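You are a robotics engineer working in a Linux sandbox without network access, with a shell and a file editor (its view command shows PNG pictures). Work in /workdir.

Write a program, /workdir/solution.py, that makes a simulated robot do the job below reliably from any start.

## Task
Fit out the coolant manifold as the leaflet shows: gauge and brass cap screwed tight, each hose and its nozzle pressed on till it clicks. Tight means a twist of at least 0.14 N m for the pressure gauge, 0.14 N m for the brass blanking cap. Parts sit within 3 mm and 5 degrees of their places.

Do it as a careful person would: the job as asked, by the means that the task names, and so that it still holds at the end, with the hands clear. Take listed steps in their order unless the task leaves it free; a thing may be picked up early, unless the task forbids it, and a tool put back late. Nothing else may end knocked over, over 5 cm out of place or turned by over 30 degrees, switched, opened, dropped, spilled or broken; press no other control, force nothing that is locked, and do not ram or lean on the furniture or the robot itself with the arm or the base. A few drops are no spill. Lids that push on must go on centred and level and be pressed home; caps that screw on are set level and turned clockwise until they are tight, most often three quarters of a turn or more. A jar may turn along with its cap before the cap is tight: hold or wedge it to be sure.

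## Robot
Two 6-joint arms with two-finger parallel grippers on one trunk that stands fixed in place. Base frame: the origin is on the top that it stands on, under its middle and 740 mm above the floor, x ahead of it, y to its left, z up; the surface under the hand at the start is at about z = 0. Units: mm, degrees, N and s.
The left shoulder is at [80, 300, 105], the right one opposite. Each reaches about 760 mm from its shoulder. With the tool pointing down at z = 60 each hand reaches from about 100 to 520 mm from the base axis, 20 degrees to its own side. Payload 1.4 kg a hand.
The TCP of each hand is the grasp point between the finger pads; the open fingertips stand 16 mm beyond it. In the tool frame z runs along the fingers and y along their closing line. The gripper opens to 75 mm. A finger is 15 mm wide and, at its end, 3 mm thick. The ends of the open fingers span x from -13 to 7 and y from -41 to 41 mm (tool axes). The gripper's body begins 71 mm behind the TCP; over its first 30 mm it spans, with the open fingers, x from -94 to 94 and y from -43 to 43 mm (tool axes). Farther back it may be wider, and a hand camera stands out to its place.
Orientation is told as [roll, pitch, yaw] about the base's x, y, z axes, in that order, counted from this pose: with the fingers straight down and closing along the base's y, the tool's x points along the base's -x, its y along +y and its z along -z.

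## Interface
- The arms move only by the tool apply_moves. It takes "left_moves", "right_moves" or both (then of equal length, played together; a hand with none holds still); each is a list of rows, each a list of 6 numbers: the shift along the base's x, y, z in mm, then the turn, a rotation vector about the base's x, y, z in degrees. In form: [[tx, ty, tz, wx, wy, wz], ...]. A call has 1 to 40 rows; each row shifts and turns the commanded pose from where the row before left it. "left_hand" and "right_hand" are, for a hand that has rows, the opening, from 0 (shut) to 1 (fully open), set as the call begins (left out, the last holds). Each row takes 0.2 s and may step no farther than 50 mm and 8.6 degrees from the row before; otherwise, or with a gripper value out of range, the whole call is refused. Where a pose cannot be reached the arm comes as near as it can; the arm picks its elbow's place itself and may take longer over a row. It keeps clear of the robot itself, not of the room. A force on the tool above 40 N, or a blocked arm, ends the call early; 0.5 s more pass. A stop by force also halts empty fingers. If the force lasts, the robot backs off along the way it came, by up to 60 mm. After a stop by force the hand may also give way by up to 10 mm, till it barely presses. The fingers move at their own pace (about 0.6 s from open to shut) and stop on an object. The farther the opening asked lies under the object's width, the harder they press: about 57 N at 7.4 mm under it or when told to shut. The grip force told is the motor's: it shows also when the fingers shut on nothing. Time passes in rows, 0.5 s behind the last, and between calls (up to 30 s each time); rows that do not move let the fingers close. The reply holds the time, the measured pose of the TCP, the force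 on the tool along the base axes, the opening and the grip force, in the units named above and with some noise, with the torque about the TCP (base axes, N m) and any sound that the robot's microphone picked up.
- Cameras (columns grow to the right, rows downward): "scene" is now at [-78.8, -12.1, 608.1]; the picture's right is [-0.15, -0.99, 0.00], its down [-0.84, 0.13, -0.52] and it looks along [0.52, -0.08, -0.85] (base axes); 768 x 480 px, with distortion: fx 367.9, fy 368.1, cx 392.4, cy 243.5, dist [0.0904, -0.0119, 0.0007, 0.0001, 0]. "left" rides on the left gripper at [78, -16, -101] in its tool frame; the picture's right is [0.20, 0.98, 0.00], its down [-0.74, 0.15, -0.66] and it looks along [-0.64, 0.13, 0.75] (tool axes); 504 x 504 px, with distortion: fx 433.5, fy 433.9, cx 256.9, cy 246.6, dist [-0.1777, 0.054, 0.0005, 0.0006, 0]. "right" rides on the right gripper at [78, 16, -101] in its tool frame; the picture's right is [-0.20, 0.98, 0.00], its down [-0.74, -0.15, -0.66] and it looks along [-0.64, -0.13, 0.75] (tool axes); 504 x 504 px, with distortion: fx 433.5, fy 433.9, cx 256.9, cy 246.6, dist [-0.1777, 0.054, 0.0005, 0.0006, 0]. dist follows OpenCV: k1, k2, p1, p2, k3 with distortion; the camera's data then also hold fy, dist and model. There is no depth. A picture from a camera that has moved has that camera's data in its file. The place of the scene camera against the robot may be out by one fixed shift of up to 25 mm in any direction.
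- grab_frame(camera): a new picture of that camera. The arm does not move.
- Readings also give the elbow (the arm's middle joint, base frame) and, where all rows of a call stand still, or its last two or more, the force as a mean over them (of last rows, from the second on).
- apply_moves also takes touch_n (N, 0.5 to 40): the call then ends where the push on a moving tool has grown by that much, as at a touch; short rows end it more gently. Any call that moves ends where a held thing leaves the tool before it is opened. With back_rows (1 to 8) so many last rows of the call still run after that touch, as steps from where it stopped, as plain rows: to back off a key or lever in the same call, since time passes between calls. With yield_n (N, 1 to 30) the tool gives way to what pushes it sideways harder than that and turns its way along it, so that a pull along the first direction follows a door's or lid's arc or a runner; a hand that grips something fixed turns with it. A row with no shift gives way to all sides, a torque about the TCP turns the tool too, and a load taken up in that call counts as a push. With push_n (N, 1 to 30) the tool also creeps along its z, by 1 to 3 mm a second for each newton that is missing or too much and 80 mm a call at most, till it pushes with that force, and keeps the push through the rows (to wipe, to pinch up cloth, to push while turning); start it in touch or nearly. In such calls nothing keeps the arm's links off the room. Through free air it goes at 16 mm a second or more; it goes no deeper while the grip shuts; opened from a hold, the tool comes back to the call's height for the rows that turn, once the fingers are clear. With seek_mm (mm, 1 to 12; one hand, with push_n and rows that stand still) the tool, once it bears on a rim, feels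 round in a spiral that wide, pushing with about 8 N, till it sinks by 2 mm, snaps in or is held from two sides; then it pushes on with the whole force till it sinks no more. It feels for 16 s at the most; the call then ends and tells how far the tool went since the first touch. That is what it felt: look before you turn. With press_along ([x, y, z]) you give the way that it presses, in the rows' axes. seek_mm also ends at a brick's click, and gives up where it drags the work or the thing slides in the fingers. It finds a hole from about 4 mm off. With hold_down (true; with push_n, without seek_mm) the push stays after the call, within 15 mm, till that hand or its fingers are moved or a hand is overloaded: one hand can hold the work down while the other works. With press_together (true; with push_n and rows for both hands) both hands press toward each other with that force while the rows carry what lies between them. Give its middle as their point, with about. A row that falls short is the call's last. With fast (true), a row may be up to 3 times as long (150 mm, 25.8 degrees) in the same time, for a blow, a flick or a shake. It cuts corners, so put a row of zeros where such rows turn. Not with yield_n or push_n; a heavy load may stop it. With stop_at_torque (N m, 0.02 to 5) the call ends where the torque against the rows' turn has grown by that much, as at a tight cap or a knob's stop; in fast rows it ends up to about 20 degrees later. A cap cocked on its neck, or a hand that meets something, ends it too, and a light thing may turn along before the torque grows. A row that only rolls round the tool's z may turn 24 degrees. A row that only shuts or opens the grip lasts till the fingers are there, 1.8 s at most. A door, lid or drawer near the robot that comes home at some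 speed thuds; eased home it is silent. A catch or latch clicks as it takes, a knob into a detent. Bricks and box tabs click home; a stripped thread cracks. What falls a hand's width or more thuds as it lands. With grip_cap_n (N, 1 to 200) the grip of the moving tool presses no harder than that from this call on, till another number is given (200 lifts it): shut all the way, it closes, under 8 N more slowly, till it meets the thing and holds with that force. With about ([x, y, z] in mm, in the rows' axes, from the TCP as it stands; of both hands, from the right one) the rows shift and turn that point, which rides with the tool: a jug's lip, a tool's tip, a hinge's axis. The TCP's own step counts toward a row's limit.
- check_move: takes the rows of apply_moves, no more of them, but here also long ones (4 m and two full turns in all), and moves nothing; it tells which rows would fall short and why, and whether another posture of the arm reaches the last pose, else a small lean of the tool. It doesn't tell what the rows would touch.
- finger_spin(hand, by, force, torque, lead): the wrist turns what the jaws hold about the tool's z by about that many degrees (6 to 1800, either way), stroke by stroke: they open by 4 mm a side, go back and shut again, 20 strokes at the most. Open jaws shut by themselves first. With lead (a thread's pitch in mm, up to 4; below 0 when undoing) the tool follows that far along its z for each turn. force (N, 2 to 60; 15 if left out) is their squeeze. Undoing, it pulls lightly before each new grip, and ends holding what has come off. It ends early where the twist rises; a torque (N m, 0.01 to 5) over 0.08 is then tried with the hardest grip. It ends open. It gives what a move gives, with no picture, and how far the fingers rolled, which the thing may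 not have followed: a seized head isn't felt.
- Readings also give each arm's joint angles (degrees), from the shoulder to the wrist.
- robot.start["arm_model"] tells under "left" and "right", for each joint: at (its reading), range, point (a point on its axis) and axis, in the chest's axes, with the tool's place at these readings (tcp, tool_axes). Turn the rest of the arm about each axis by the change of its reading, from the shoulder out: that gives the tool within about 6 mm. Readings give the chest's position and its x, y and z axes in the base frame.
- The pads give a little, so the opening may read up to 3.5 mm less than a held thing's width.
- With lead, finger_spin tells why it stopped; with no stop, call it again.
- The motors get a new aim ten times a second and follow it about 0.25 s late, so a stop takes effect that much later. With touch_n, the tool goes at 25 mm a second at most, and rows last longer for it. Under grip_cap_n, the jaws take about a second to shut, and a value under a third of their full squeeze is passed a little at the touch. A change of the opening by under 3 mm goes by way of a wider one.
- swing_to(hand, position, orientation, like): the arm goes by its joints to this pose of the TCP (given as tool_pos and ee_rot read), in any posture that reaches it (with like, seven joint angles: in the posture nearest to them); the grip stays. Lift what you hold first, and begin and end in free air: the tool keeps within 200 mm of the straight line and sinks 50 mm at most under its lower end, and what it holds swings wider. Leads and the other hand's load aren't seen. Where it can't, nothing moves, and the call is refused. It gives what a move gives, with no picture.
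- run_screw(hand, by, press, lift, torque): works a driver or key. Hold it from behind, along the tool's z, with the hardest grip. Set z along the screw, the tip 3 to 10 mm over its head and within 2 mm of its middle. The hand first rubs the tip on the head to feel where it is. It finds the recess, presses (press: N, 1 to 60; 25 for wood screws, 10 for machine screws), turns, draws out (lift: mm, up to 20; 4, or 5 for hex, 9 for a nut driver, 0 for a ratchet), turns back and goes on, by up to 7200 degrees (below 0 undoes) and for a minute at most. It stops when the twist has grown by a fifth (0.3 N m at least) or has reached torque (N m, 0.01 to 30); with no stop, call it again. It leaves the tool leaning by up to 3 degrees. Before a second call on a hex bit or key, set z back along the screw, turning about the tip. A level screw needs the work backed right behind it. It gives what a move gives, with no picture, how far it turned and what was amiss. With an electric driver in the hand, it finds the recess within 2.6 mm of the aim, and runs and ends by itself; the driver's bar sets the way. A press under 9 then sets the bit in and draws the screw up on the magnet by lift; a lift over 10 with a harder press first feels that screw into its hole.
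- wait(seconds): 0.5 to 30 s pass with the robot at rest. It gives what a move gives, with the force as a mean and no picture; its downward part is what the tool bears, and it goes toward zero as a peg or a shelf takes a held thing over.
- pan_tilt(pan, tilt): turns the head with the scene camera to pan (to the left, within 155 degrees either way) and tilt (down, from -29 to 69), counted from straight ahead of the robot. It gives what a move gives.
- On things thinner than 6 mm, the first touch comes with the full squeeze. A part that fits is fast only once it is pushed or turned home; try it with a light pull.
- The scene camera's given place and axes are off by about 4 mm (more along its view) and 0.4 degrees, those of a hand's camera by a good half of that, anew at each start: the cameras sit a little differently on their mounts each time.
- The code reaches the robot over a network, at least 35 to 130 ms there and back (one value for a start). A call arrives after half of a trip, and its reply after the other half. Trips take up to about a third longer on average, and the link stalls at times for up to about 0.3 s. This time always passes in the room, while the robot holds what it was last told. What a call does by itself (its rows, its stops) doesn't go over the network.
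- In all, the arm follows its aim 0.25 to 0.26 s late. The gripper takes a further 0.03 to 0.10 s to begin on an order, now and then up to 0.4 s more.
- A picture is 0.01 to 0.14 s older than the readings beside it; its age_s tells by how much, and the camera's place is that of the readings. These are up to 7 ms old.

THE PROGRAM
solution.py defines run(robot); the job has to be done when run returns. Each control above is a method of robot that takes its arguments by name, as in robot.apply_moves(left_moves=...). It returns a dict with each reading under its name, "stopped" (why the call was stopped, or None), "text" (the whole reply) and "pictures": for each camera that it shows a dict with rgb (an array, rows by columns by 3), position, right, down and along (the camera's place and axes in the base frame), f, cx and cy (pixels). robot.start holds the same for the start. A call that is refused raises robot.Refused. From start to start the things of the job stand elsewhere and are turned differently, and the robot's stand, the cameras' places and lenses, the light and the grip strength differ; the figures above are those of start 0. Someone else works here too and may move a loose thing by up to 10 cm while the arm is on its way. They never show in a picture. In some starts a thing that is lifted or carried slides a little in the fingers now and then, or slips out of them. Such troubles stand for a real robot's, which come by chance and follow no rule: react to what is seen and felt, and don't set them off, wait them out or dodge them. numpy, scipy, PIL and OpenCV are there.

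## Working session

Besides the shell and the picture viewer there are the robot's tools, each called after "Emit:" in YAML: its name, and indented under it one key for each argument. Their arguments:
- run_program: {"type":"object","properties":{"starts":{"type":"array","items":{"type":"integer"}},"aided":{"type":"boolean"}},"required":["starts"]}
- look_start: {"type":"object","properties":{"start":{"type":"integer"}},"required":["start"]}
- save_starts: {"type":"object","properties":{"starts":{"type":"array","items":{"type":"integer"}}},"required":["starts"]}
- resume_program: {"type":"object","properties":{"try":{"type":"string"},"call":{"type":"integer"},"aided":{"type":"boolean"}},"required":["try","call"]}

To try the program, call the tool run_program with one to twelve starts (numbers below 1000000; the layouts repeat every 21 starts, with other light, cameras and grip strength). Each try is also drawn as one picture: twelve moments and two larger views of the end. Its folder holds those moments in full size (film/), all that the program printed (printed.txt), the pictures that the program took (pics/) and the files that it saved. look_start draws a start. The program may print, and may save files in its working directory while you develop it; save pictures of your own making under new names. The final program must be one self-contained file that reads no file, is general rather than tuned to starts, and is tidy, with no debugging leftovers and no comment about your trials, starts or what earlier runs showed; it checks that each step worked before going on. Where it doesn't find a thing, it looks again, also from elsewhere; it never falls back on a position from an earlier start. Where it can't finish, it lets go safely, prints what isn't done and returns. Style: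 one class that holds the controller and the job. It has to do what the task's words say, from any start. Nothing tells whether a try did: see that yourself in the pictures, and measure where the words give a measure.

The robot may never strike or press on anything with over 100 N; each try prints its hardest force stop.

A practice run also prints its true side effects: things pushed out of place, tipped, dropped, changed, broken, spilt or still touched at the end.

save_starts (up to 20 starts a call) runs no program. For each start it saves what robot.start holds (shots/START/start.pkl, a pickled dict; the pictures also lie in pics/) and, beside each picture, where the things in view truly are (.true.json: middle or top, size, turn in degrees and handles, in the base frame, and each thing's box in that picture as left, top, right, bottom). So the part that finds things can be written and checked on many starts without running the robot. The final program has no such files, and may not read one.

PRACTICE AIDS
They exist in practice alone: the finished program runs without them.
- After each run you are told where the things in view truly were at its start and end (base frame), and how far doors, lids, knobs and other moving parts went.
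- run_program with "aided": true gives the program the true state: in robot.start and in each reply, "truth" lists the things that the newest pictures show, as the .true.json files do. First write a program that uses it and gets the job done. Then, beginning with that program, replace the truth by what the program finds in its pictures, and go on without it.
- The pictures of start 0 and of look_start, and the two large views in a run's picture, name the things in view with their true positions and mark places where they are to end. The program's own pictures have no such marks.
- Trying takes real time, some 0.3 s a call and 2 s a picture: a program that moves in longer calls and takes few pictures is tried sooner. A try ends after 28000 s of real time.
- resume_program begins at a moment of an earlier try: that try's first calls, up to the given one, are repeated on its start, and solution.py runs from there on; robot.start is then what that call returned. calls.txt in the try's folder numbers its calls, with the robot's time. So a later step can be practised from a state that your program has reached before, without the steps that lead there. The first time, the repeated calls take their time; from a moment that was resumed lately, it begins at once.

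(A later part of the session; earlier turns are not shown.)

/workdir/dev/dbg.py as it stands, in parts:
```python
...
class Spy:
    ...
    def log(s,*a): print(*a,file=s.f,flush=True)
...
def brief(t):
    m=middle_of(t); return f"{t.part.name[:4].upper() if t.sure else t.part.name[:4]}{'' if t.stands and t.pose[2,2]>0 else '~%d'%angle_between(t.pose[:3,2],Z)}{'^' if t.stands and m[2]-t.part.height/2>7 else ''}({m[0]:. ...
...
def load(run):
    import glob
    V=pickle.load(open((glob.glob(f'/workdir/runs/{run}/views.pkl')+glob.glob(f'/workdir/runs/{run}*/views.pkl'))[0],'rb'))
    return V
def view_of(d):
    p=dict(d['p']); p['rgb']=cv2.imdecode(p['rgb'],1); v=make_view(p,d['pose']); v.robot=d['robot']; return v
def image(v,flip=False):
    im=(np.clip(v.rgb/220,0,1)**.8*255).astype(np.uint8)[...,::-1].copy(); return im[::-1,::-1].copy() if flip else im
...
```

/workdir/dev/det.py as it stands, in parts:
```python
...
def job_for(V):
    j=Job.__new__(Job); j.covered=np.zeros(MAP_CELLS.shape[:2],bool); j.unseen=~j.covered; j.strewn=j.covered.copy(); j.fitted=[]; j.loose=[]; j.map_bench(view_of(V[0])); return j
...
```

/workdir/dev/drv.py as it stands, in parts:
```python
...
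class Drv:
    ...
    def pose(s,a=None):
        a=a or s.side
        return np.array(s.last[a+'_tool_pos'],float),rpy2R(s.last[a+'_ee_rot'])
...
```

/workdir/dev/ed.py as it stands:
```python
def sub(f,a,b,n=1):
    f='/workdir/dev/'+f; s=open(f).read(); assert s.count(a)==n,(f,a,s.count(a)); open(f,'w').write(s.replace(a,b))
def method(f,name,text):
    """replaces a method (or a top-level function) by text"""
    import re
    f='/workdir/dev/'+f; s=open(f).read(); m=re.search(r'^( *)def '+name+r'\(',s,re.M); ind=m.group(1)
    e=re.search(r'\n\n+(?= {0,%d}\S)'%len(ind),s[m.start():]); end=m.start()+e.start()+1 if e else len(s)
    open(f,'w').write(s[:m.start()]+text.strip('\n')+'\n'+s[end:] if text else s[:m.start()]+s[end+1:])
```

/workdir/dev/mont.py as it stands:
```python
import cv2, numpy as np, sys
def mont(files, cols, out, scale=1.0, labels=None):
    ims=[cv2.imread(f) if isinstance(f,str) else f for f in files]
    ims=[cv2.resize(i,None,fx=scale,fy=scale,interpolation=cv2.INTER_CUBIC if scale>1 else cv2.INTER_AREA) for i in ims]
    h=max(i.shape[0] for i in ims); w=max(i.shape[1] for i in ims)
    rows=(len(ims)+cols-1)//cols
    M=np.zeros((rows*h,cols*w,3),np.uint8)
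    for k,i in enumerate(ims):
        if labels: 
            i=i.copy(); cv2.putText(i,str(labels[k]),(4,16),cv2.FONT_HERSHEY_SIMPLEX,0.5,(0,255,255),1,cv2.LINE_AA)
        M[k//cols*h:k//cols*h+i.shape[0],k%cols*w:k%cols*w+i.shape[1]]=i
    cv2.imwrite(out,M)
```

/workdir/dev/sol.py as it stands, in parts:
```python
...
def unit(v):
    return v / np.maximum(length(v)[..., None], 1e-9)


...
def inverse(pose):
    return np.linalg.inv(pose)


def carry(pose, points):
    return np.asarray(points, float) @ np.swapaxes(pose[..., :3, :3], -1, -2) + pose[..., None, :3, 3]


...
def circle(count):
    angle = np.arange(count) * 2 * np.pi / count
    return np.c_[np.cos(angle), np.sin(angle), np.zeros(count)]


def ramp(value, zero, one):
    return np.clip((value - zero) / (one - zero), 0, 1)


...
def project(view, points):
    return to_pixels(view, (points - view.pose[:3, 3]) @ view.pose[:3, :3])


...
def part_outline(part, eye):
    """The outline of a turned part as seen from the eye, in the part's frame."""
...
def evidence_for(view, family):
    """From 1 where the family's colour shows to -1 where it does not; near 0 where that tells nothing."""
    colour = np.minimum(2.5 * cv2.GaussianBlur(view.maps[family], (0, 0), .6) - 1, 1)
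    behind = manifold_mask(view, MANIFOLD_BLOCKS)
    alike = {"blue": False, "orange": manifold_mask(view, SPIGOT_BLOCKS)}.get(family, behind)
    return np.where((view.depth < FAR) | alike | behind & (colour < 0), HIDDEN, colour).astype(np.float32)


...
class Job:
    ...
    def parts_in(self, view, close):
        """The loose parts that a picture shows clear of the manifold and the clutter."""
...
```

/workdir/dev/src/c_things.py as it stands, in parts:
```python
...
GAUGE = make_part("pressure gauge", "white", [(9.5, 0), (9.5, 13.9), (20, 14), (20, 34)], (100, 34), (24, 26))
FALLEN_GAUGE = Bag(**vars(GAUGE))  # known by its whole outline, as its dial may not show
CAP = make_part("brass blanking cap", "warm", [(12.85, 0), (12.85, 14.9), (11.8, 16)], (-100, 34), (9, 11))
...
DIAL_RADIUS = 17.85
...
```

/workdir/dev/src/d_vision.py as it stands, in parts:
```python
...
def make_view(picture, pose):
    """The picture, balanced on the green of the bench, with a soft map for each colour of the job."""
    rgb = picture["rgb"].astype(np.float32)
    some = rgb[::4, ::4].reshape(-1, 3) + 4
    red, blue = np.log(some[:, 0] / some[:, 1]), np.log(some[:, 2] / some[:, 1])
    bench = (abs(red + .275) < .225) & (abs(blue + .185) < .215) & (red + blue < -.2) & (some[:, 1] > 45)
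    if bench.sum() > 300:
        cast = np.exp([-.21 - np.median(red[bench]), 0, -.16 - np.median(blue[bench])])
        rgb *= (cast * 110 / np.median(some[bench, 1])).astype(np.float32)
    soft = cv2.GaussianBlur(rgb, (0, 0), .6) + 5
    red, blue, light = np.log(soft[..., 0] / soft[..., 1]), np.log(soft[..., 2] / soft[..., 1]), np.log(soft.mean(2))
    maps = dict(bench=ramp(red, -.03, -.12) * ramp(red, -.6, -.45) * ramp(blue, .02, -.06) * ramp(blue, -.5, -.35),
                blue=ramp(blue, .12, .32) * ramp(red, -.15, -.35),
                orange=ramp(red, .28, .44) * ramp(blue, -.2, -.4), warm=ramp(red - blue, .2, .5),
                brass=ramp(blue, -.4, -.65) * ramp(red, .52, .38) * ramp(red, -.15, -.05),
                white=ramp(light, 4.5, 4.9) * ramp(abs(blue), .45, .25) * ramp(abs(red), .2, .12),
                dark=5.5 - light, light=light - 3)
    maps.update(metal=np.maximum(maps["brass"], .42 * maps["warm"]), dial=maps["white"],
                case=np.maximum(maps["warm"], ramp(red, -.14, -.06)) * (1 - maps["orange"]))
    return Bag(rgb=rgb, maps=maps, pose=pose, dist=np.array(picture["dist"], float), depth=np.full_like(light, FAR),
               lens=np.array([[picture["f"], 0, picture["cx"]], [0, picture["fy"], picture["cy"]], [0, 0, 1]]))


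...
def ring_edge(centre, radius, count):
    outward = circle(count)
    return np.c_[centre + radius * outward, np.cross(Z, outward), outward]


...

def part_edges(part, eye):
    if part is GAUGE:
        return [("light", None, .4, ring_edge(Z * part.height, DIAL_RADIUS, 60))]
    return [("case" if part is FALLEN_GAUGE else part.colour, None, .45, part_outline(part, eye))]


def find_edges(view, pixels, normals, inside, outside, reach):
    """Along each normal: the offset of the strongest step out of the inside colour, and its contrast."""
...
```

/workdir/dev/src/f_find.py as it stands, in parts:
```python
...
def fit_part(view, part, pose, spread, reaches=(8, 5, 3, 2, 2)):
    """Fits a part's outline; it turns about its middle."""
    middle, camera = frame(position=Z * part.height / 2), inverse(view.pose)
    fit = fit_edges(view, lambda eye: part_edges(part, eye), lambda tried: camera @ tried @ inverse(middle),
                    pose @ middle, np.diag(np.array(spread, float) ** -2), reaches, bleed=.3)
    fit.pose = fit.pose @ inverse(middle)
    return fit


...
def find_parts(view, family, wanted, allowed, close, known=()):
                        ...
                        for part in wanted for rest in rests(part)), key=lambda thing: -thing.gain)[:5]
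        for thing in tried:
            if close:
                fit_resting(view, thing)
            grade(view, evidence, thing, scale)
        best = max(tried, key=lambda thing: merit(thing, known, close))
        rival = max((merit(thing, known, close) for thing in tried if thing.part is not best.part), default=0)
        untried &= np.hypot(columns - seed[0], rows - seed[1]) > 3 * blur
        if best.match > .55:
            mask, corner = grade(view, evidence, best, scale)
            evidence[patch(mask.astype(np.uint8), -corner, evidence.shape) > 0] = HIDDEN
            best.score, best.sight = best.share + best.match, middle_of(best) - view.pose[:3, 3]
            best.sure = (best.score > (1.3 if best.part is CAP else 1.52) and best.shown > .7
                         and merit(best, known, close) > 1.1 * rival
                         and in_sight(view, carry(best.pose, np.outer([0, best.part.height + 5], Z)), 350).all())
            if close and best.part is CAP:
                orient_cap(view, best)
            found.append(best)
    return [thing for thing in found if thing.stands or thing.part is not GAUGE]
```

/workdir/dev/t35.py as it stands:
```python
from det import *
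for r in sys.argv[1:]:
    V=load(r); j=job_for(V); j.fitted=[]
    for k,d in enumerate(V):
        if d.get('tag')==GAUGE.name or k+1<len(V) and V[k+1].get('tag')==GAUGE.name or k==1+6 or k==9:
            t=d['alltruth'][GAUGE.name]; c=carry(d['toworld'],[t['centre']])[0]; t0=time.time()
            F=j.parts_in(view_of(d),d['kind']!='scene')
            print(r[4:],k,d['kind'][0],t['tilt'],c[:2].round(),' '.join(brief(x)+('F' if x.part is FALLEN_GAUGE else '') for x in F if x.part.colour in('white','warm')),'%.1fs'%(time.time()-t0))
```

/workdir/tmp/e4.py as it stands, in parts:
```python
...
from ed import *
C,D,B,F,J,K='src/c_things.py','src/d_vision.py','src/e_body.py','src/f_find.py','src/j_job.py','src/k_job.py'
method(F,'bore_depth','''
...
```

```bash
cd /workdir/dev; cat > t36.py <<'E'
from det import *
ims=[]
for r,k in [a.split('/') for a in sys.argv[1:]]:
    V=load(r); j=job_for(V); d=V[int(k)]; v=view_of(d); F=j.parts_in(v,True); im=image(v); ev=evidence_for(v,'case')
    e=cv2.cvtColor(((ev+1)*127).astype(np.uint8),cv2.COLOR_GRAY2BGR)
    for t in F:
        if t.part is FALLEN_GAUGE:
            eye=carry(inverse(t.pose),[v.pose[:3,3]])[0]
            for x in project(v,carry(t.pose,part_outline(t.part,eye)[:,:3])):
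                for i in (im,e): cv2.circle(i,tuple((x*4).round().astype(int)),3,(0,255,0) if t.sure else (0,0,255),-1,cv2.LINE_AA,2)
            print(r,k,brief(t),'share %.2f match %.2f shown %.2f'%(t.share,t.match,t.shown))
    ims.append(np.vstack([im,e]))
cv2.imwrite('/workdir/tmp/m.png',np.hstack(ims))
E
python3 t36.py 030_start16/14 030_start1/18 030_start11/20
```

```text
030_start16 14 pres~179(-258,-345|1.1) share 0.53 match 0.60 shown 1.00
030_start16 14 pres~84(-208,-169|1.2) share 0.59 match 0.56 shown 0.59
030_start16 14 pres~115(-267,-165|1.7) share 0.91 match 0.80 shown 0.28
030_start16 14 pres~84(-223,-229|1.3) share 0.68 match 0.66 shown 0.45
030_start16 14 pres~87(-98,-212|1.7) share 0.87 match 0.82 shown 0.34
030_start16 14 pres~84(-232,-259|0.8) share 0.23 match 0.60 shown 0.16
030_start1 18 pres~86(-127,155|1.1) share 0.48 match 0.64 shown 1.00
030_start11 20 pres~50(-303,125|1.1) share 0.42 match 0.71 shown 1.00
030_start11 20 pres~87(-282,-3|1.9) share 1.00 match 0.89 shown 0.02
```

View /workdir/tmp/m.png

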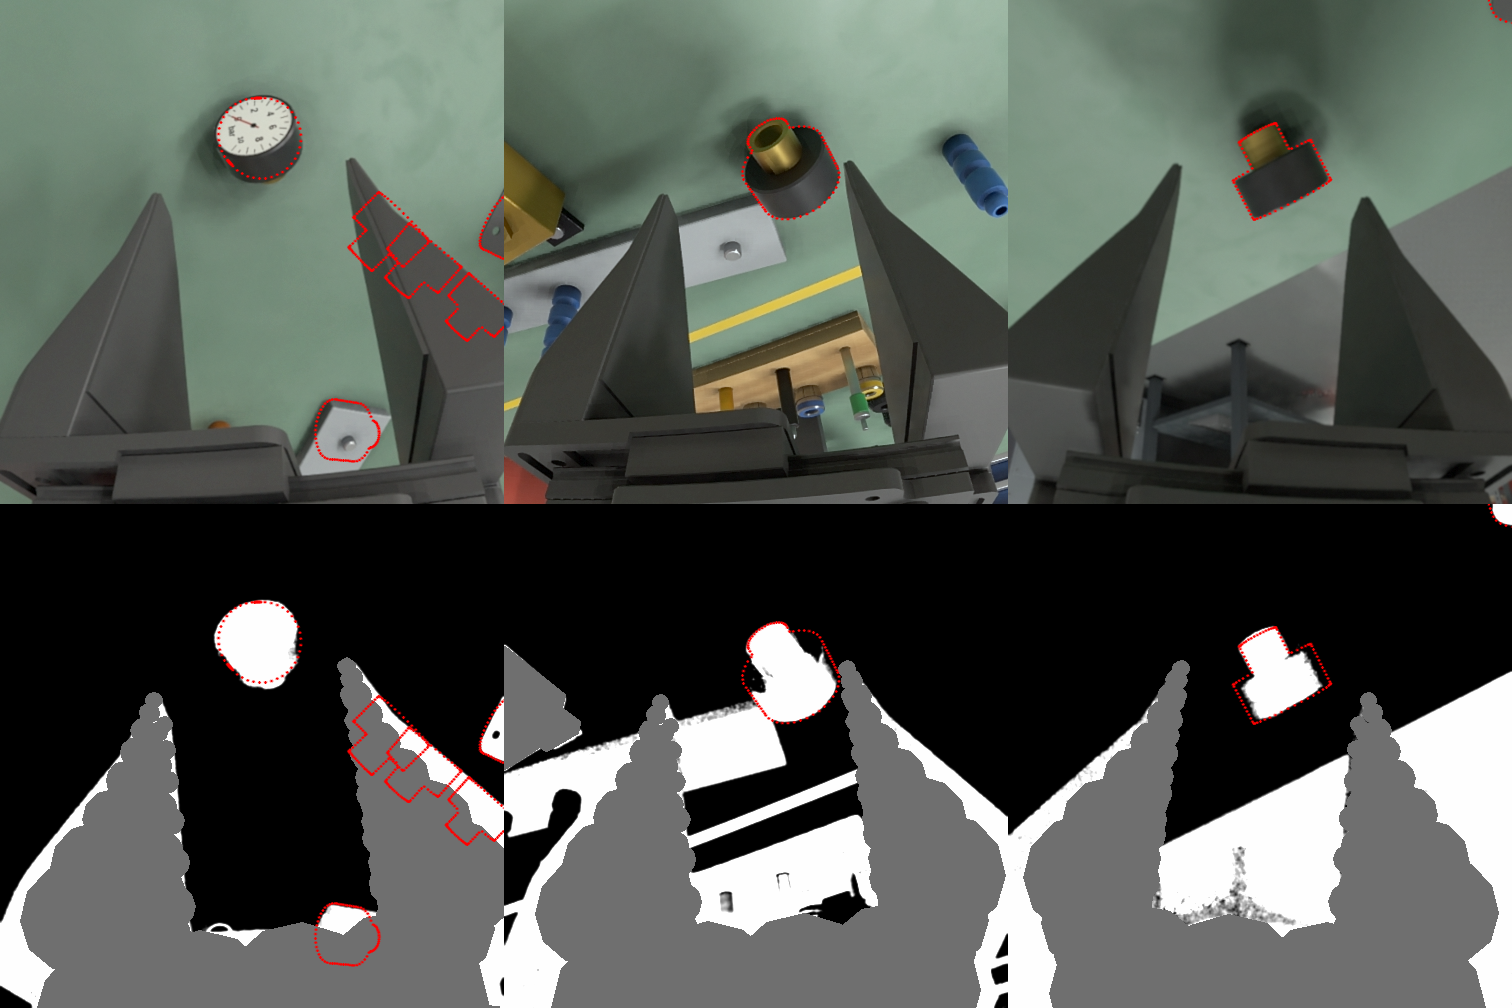

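```bash
cd /workdir/dev; cat > t37.py <<'E'
from det import *
for r,k,pts in (('030_start1',18,[(318,150),(312,138),(258,178),(300,190),(245,130),(255,115),(235,140),(330,175)]),('030_start11',20,[(305,155),(232,185),(285,180),(290,115),(250,110),(280,105),(312,172)]),('030_start16',14,[(295,150),(225,160),(205,150),(210,165)])):
    v=view_of(load(r)[k]); s=cv2.GaussianBlur(v.rgb,(0,0),1.)+5
    print(r,[(p,'%.2f %.2f %.2f'%(np.log(s[p[1],p[0],0]/s[p[1],p[0],1]),np.log(s[p[1],p[0],2]/s[p[1],p[0],1]),np.log(s[p[1],p[0]].mean()))) for p in pts])
E
python3 t37.py
```

```text
030_start1 [((318, 150), '-0.09 -0.08 3.57'), ((312, 138), '-0.22 -0.18 3.06'), ((258, 178), '-0.18 -0.27 2.65'), ((300, 190), '-0.02 -0.00 4.10'), ((245, 130), '-0.19 -0.21 3.42'), ((255, 115), '-0.22 -0.18 4.01'), ((235, 140), '-0.20 -0.20 3.62'), ((330, 175), '-0.11 -0.05 3.70')]
030_start11 [((305, 155), '-0.19 -0.18 3.28'), ((232, 185), '-0.14 -0.12 3.50'), ((285, 180), '-0.02 -0.05 3.35'), ((290, 115), '-0.25 -0.22 3.62'), ((250, 110), '-0.22 -0.21 3.35'), ((280, 105), '-0.23 -0.21 3.62'), ((312, 172), '-0.16 -0.21 3.26')]
030_start16 [((295, 150), '-0.11 -0.06 3.71'), ((225, 160), '-0.17 -0.15 3.73'), ((205, 150), '-0.22 -0.20 3.78'), ((210, 165), '-0.23 -0.20 3.80')]
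```

```bash
cd /workdir/dev; cat > /workdir/tmp/e5.py <<'E'
import sys; sys.path.insert(0,'/workdir/dev')
from ed import *
C,D,B,F,J,K='src/c_things.py','src/d_vision.py','src/e_body.py','src/f_find.py','src/j_job.py','src/k_job.py'
sub(D,'ramp(red, -.14, -.06)','ramp(red, -.17, -.09)')
method(D,'part_edges','''
def part_edges(part, eye):
    dial = ("light", None, .4, ring_edge(Z * part.height, DIAL_RADIUS, 60))
    if part is FALLEN_GAUGE:
        return [("case", None, .45, part_outline(part, eye))] + [dial] * bool(unit(eye - Z * part.height)[2] > .3)
    return [dial if part is GAUGE else (part.colour, None, .45, part_outline(part, eye))]
''')
sub(F,'''        if best.match > .55:''','''        if best.match > .55 and best.shown > .75 * (best.part is FALLEN_GAUGE):''')
sub(F,'''(1.3 if best.part is CAP else 1.52)''','''(1.3 if family in ("metal", "case") else 1.52)''')
sub(F,'''            found.append(best)
    return [thing for thing in found if thing.stands or thing.part is not GAUGE]''','''            if best.part is GAUGE and not best.stands:
                best.part = FALLEN_GAUGE
            found.append(best)
    return found''')
E
python3 /workdir/tmp/e5.py; sh build.sh; python3 t35.py 030_start1 030_start16 030_start11 | cut -c1-170
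```

```text
start1 7 s 0 [-141.  170.] pres(-154,173|0.8) pres~180(-87,512|0.6)F bras(77,-20|0.8) bras(97,411|0.6) 1.9s
start1 9 r 0 [-141.  170.] pres~39(315,223|1.4)F 3.4s
start1 16 s 90 [-116.  149.] pres~180(-121,152|0.7)F pres~52(67,-16|0.7)F pres~89(-96,507|0.7)F bras(77,-20|0.8) bras(97,411|0.6) 1.8s
start1 17 r 90 [-116.  148.] PRES~90(-127,152|1.4)F bras~91(-124,142|1.0) 3.1s
start1 18 r 90 [-116.  148.] pres~83(-127,154|1.1)F bras~89(-126,152|1.3) 3.2s
start1 19 r 90 [-116.  148.] PRES~88(-129,154|1.3)F bras~40(-135,151|1.5) 2.4s
start1 20 r 90 [-116.  148.] PRES~91(-129,152|1.6)F bras~81(-133,141|1.1) bras~115(-83,279|1.3) 2.1s
start1 21 r 90 [-116.  148.] PRES~93(-128,151|1.7)F 2.0s
start16 7 s 0 [-90. -84.] pres(-99,-84|0.9) pres~52(-92,648|0.7)F pres~52(-90,735|0.7)F pres~89(-170,21|0.6)F bras(-165,23|0.8) 1.7s
start16 9 r 0 [-90. -84.] PRES(-95,-84|1.8) pres~58(-24,-149|0.9)F pres~82(140,-180|1.3)F 1.6s
start16 12 s 54 [-246. -345.] pres~52(-92,648|0.7)F pres~89(-87,731|0.7)F pres~89(-166,26|0.6)F bras(-165,23|0.8) 1.8s
start16 13 r 54 [-246. -345.] pres~52(-252,-346|1.1)F 0.9s
start16 14 r 54 [-246. -345.] PRES~39(-271,-359|1.8)F pres~89(-87,-211|1.5)F 1.3s
start16 15 r 54 [-246. -345.] PRES~54(-257,-345|1.7)F 1.4s
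start16 16 r 54 [-246. -345.] PRES~55(-258,-348|1.4)F bras~91(-249,-339|1.0) 1.2s
start16 17 r 54 [-246. -345.] PRES~55(-252,-347|1.5)F bras~75(-247,-338|0.7) 1.0s
start11 7 l 0 [-167.   48.] pres~53(115,-17|0.9)F bras(-54,-75|1.5) bras~145(-23,18|1.1) bras~145(-23,-11|1.1) bras~146(-22,44|1.1) bras~146(-22,-40|1.1) 2.9s
start11 9 l 0 [-167.   49.] bras~78(-53,-71|1.5) 2.0s
start11 17 s 54 [-299.  125.] pres~180(-305,136|0.7)F pres~89(-53,-79|0.6)F bras(-56,-76|0.8) 2.3s
start11 18 l 54 [-299.  125.] PRES~14(-313,128|1.9)F 1.2s
start11 19 l 54 [-299.  125.] PRES~53(-302,124|1.9)F 1.5s
start11 20 l 54 [-299.  125.] pres~53(-303,126|1.2)F bras~93(-289,122|0.9) 1.2s
start11 21 l 54 [-299.  125.] PRES~53(-304,124|1.9)F 1.9s
start11 22 l 54 [-299.  125.] PRES~54(-302,123|1.9)F 1.4s
```

```bash
cd /workdir; ls; ls dev dev/src; wc -l dev/src/*.py dev/sol.py; cat solution.py; cat dev/wrapper.py; cat dev/build.sh; ls runs | tail -20
```

```text
dev
pics
runs
shots
solution.py
start0
tmp
dev:
__pycache__
ba0.py
build.sh
cam.py
col.py
dbg.py
det.py
det2.py
det3.py
drv.py
ed.py
exp.py
fake.py
h1.py
h2.py
kin.py
log.txt
man0.py
mapv.py
mont.py
ov.py
show.py
sol.py
src
sum.sh
t1.py
t10.py
t11.py
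t12.py
t13.py
t14.py
t15.py
t16.py
t17.py
t18.py
t19.py
t2.py
t20.py
t21.py
t22.py
t23.py
t24.py
t25.py
t26.py
t27.py
t28.py
t29.py
t3.py
t30.py
t31.py
t32.py
t33.py
t34.py
t35.py
t36.py
t37.py
t4.py
t5.py
t6.py
t7.py
t8.py
t9.py
tip.py
vis.py
vw.py
wrapper.py

dev/src:
a_head.py
b_geom.py
c_things.py
d_vision.py
e_body.py
f_find.py
j_job.py
k_job.py
    17 dev/src/a_head.py
   203 dev/src/b_geom.py
    55 dev/src/c_things.py
   270 dev/src/d_vision.py
   107 dev/src/e_body.py
   179 dev/src/f_find.py
   345 dev/src/j_job.py
   601 dev/src/k_job.py
  1777 dev/sol.py
  3554 total
import sys; sys.path.insert(0,'/workdir/dev')
from tip import *
def run(robot): print(os.getcwd()); debug_run(robot,then=gather)
import sys; sys.path.insert(0,'/workdir/dev')
from dbg import *
def run(robot): debug_run(robot)
cd /workdir; cat dev/src/[a-z]_*.py > dev/sol.py
028_start18
028_start19
028_start2
028_start3
028_start5
028_start7
029_start10
029_start14
029_start15
029_start16
029_start17
029_start20
029_start8
029_start9
030_start0
030_start1
030_start11
030_start16
030_start3
030_start9
```

```bash
cd /workdir; cat dev/src/a_head.py dev/src/b_geom.py dev/src/c_things.py
```

```text
"""Fits out the coolant manifold: gauge, blanking cap, three hoses and their nozzles.

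All places are kept in the manifold's frame (mm, degrees): origin on the bench under its middle,
x towards its back, y towards the gauge end, z up. The joint readings are too coarse for the fits,
so every hand picture that shows the manifold also refines a calibration of that arm.
"""
from contextlib import contextmanager, suppress
from itertools import product, takewhile
from types import SimpleNamespace as Bag

import cv2
import numpy as np
from scipy import ndimage
from scipy.spatial.transform import Rotation

X, Y, Z = np.eye(3)


# ---------------------------------------------------------------- geometry

def length(v):
    return np.linalg.norm(v, axis=-1)


def unit(v):
    return v / np.maximum(length(v)[..., None], 1e-9)


def turn(vector):
    """Rotation matrices of rotation vectors in degrees."""
    return Rotation.from_rotvec(np.reshape(vector, (-1, 3)), degrees=True).as_matrix().reshape(np.shape(vector) + (3,))


def turn_of(matrix):
    return Rotation.from_matrix(matrix.reshape(-1, 3, 3)).as_rotvec(degrees=True).reshape(matrix.shape[:-1])


def angle_between(a, b):
    return np.degrees(np.arccos(np.clip((unit(a) * unit(b)).sum(-1), -1, 1)))


def swing(a, b):
    """The smallest rotation that takes the direction a to b."""
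    axis = np.cross(a, b)
    return turn(unit(axis if length(axis) > 1e-9 else np.cross(a, [0.6, 0.8, 0])) * angle_between(a, b))


def frame(rotation=np.eye(3), position=np.zeros(3)):
    """4 x 4 poses of rotations and positions, which are broadcast together."""
    pose = np.zeros(np.broadcast_shapes(np.shape(rotation)[:-2], np.shape(position)[:-1]) + (4, 4))
    pose[..., :3, :3], pose[..., :3, 3], pose[..., 3, 3] = rotation, position, 1
    return pose


def inverse(pose):
    return np.linalg.inv(pose)


def carry(pose, points):
    return np.asarray(points, float) @ np.swapaxes(pose[..., :3, :3], -1, -2) + pose[..., None, :3, 3]


def shifted(pose, shift):
    return frame(pose[..., :3, :3], pose[..., :3, 3] + shift)


def aligned(pose, axis, position):
    """The pose with its z turned to this axis the shortest way, at this position."""
    return frame(swing(pose[:3, 2], axis) @ pose[:3, :3], position)


def nudged(pose, step):
    """The pose shifted by step[:3] and turned about its own origin by step[3:]."""
    return frame(turn(step[..., 3:]) @ pose[..., :3, :3], pose[..., :3, 3] + step[..., :3])


def step_between(start, end):
    spin = turn_of(end[..., :3, :3] @ np.swapaxes(start[..., :3, :3], -1, -2))
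    return np.concatenate([end[..., :3, 3] - start[..., :3, 3], spin], -1)


def circle(count):
    angle = np.arange(count) * 2 * np.pi / count
    return np.c_[np.cos(angle), np.sin(angle), np.zeros(count)]


def ramp(value, zero, one):
    return np.clip((value - zero) / (one - zero), 0, 1)


# ---------------------------------------------------------------- kinematics

JOINTS = [0, 1, 3, 4, 5, 6]
STRETCHED = np.array([0., 0, 90, 0, 90, 0])
STRETCHED_AXES = np.array([Z, Y, Y, Y, Z, X])
STRETCHED_TOOL = np.array([-Z, Y, X]).T
TOOL_DOWN = np.diag([-1., 1, -1])

# An arm's calibration: shift of its foot, joint offsets, sag of the pitch joints, camera mount.
FOOT, OFFSETS, SAG, MOUNT = slice(0, 3), slice(3, 9), slice(9, 12), slice(12, 18)
CALIBRATION_MEAN = np.zeros(18)
CALIBRATION_SPREAD = np.r_[15, 15, 1.5, 1.2, 1.5, 2, 3, 2, 3, .5, .5, .5, 2, 2, 2, .25, .25, .25]
PICTURE_SPREAD = np.r_[.4, .4, .4, .15, .15, .15]


def read_pose(reply, side):
    rotation = Rotation.from_euler("xyz", reply[side + "_ee_rot"], degrees=True).as_matrix()
    return frame(rotation @ TOOL_DOWN, reply[side + "_tool_pos"])


def read_camera(picture):
    u, _, v = np.linalg.svd(np.array([picture["right"], picture["down"], picture["along"]], float).T)
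    return frame(u @ v, picture["position"])


def make_arm(start, side):
    """Link lengths and limits from the robot's own model, with angles counted from the stretched pose."""
    model = start["arm_model"][side]
    at, limits, axes = (np.array(model[key], float)[JOINTS] for key in ("at", "range", "axis"))
    points = np.vstack([np.array(model["point"])[JOINTS], model["tcp"]]) + start["chest position"]
    for i in range(6):
        rotation = turn(unit(axes[i]) * (STRETCHED[i] - at[i]))
        points[i + 1:] = (points[i + 1:] - points[i]) @ rotation.T + points[i]
        axes[i + 1:] = axes[i + 1:] @ rotation.T
    sign = np.sign((axes * STRETCHED_AXES).sum(1))
    links = np.diff(points[:4, 0] + 1j * points[:4, 2])
    return Bag(side=side, root=frame(position=points[0]), links=np.r_[links, points[4, 0] - points[3, 0]],
               hand=(points[6] - [points[4, 0], *points[5, 1:]]) @ STRETCHED_TOOL,
               limits=np.sort((limits.T - STRETCHED) * sign, axis=0),
               mount=inverse(read_pose(start, side)) @ read_camera(start["pictures"][side]),
               calibration=CALIBRATION_MEAN.copy(), doubt=np.diag(CALIBRATION_SPREAD ** 2), sights=[],
               stand=frame(position=points[0]), held=None)


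def link_ends(arm, joints):
    """Shoulder, elbow, wrist and swivel in the arm's upright plane, as reach + i * height."""
    pitch = np.cumsum(joints[..., :4] * [0, 1, 1, 1], -1)
    return np.cumsum(arm.links * np.exp(-1j * np.radians(pitch)), -1)


def forward(arm, joints):
    """The tool's poses and the link ends, in the frame of the arm's root."""
    ends, heading = link_ends(arm, joints), np.radians(joints[..., :1])
    points = np.stack([ends.real * np.cos(heading), ends.real * np.sin(heading), ends.imag], -1)
    rotation = (turn(joints[..., :1] * Z) @ turn(joints[..., 1:4].sum(-1, keepdims=True) * Y)
                @ turn(joints[..., 4:5] * Z) @ turn(joints[..., 5:] * X) @ STRETCHED_TOOL)
    return frame(rotation, points[..., 3, :] + rotation @ arm.hand), points


def backward(arm, pose):
    """Joint angles, elbow up, for poses in the root's frame; nan where they are out of reach."""
    swivel = pose[..., :3, 3] - pose[..., :3, :3] @ arm.hand
    heading = np.degrees(np.arctan2(swivel[..., 1], swivel[..., 0]))
    wrist = turn(-heading[..., None] * Z) @ pose[..., :3, :3] @ STRETCHED_TOOL.T
    pitch = np.arctan2(-wrist[..., 2, 0], wrist[..., 0, 0])
    pitch = np.where(pitch < -np.pi / 2, pitch + 2 * np.pi, pitch)
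    shoulder, upper, fore, last = arm.links
    span = length(swivel[..., :2]) + 1j * swivel[..., 2] - shoulder - last * np.exp(-1j * pitch)
    cosine = (abs(span) ** 2 - abs(upper) ** 2 - abs(fore) ** 2) / (2 * abs(upper) * abs(fore))
    elbow = np.arccos(np.where(abs(cosine) < 1, cosine, np.nan)) + np.angle(fore / upper)
    lean = np.angle((upper + fore * np.exp(-1j * elbow)) * np.conj(span))
    return np.degrees(np.stack([np.radians(heading), lean, elbow, pitch - lean - elbow,
                                np.arcsin(np.clip(wrist[..., 1, 0], -1, 1)),
                                np.arctan2(-wrist[..., 1, 2], wrist[..., 1, 1])], -1))


def joint_error(arm, joints, calibration):
    """True less read joint angles: fixed offsets, and a sag that grows with each joint's lever."""
    reach = link_ends(arm, joints).real
    lever = (reach[..., 3:] - reach[..., :3]) / 300 - [1, 1, 0]
    error = np.zeros_like(joints) + calibration[OFFSETS]
    error[..., 1:4] += calibration[SAG] * lever
    return error


def placed_root(arm):
    return shifted(arm.stand, arm.calibration[FOOT])


def true_tool(arm, read_joints, calibration):
    tool = forward(arm, read_joints + joint_error(arm, read_joints, calibration))[0]
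    return shifted(arm.stand @ tool, calibration[FOOT])


def true_mount(arm, calibration):
    return nudged(arm.mount, calibration[MOUNT])


def joints_for(arm, pose):
    """The joint readings at which the tool truly has these poses."""
    joints = backward(arm, inverse(placed_root(arm)) @ pose)
    return joints - joint_error(arm, joints - arm.calibration[OFFSETS], arm.calibration)


def joint_room(arm, joints):
    """Degrees to the nearest limit, the stretched elbow included; negative where out of reach."""
    room = np.minimum(joints - arm.limits[0], arm.limits[1] - joints).min(-1)
    straight = np.degrees(np.angle(arm.links[2] / arm.links[1]))
    return np.nan_to_num(np.minimum(room, joints[..., 2] - straight - 20), nan=-90)


def camera_slopes(arm, read_joints, calibration):
    """The hand camera's poses, and how they change with each value of the calibration."""
    poses = [true_tool(arm, read_joints, tried) @ true_mount(arm, tried)
             for tried in calibration + .01 * np.eye(19, 18, -1)]
    return poses[0], np.stack([step_between(poses[0], pose) / .01 for pose in poses[1:]], -1)


def calibrate(arm, rounds):
    """Robust least squares over all sights of the manifold."""
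    joints, seen, trust = (np.array(column) for column in zip(*arm.sights))
    for i in range(rounds):
        poses, slopes = camera_slopes(arm, joints, arm.calibration)
        miss = step_between(poses, seen)
        badness = np.einsum("ni,nij,nj->n", miss, trust, miss)
        weighted = slopes.transpose(0, 2, 1) @ trust / (1 + badness * (i > 0) / 30)[:, None, None]
        arm.doubt = np.linalg.inv((weighted @ slopes).sum(0) + np.diag(CALIBRATION_SPREAD ** -2))
        pull = (CALIBRATION_MEAN - arm.calibration) / CALIBRATION_SPREAD ** 2
        arm.calibration = arm.calibration + arm.doubt @ (np.einsum("nij,nj->i", weighted, miss) + pull)


# ---------------------------------------------------------------- the things

def hose_profile(joints):
    ribs = [(radius, 14 * i + z) for i in range(joints) for radius, z in ((8.1, 0), (8.45, 8.5), (5, 13.6))]
    head = (8.1, 0), (8.4, 6), (8.1, 14), (4.4, 14.8), (5.5, 16.7), (5.8, 18.6), (5.5, 20.5), (4.3, 22.4)
    return ribs + [(radius, 14 * joints + z) for radius, z in head]


def falls(profile):
    """For each whole degree of tilt: the height of a part's foot when it touches the bench, and the tilt it falls to."""
    tilts, (radii, heights) = np.arange(181), profile.T
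    sine, cosine = np.sin(np.radians(tilts)), np.cos(np.radians(tilts))
    foot = (np.outer(sine, radii) - np.outer(cosine, heights)).max(1)
    shell = length(np.diff(profile, axis=0)) * (radii[1:] + radii[:-1])
    energy = foot + cosine * np.average((heights[1:] + heights[:-1]) / 2, weights=shell)
    lower = tilts - 1 + np.lib.stride_tricks.sliding_window_view(np.r_[np.inf, energy, np.inf], 3).argmin(1)
    for _ in range(8):
        lower = lower[lower]
    return foot, lower


def make_part(name, colour, profile, seat, hold, base=None):
    """A turned part: its outline as (radius, height) from the foot up, its foot's place when fitted,
    the heights between which it may be pinched, and the part that it goes on."""
    profile = np.array(profile, float)
    foot, falls_to = falls(profile)
    return Bag(name=name, colour=colour, profile=profile, radius=profile[:, 0].max(), height=profile[-1, 1],
               foot=foot, falls_to=falls_to, seat=np.array([0, *seat], float), hold=hold, base=base,
               threaded=colour not in ("blue", "orange"))


GAUGE = make_part("pressure gauge", "white", [(9.5, 0), (9.5, 13.9), (20, 14), (20, 34)], (100, 34), (24, 26))
FALLEN_GAUGE = Bag(**vars(GAUGE))  # known by its whole outline, as its dial may not show
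CAP = make_part("brass blanking cap", "warm", [(12.85, 0), (12.85, 14.9), (11.8, 16)], (-100, 34), (9, 11))
LONG_HOSE = make_part("long hose", "blue", hose_profile(6), (0, 36), (28, 55))
MEDIUM_HOSE = make_part("medium hose", "blue", hose_profile(4), (42, 36), (26, 48))
SHORT_HOSE = make_part("short hose", "blue", hose_profile(2), (-42, 36), (22, 32))
NEEDLE = make_part("needle nozzle", "orange", [(8.1, 0), (8.5, 13), (2.95, 19), (1.95, 40)],
                   (0, 134), (8, 10), LONG_HOSE)
SHOWER = make_part("shower nozzle", "orange", [(8.1, 0), (8.5, 11), (6, 16), (13, 23), (13, 31), (12.3, 32)],
                   (42, 106), (26, 28), MEDIUM_HOSE)
WIDE = make_part("wide nozzle", "orange", [(8.1, 0), (8.45, 13), (6.9, 18), (6.2, 27), (5.2, 28)],
                 (-42, 78), (8, 10), SHORT_HOSE)
PARTS = [GAUGE, CAP, LONG_HOSE, MEDIUM_HOSE, SHORT_HOSE, NEEDLE, SHOWER, WIDE]
OVERLAP = 8.5  # how far a fitted part reaches down over its spigot, nipple or hose
PITCH = 1.5
DIAL_RADIUS = 17.85
MANIFOLD = np.array([19.83, 121.7, 30.])
SPIGOTS = np.array([[0, y, 45.] for y in (-42, 0, 42)])
NIPPLES = np.array([[0, y, 41.45] for y in (-100, 100)])

SPIGOT_BLOCKS = [(spigot[:2], (10, 10), spigot[2]) for spigot in SPIGOTS]
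MANIFOLD_BLOCKS = [((0, 0), MANIFOLD[:2], 30), ((0, 0), (12, 140), 8), ((33, 0), (15, 7), 22), *SPIGOT_BLOCKS,
                   *((nipple[:2], (7, 7), nipple[2]) for nipple in NIPPLES)]
```

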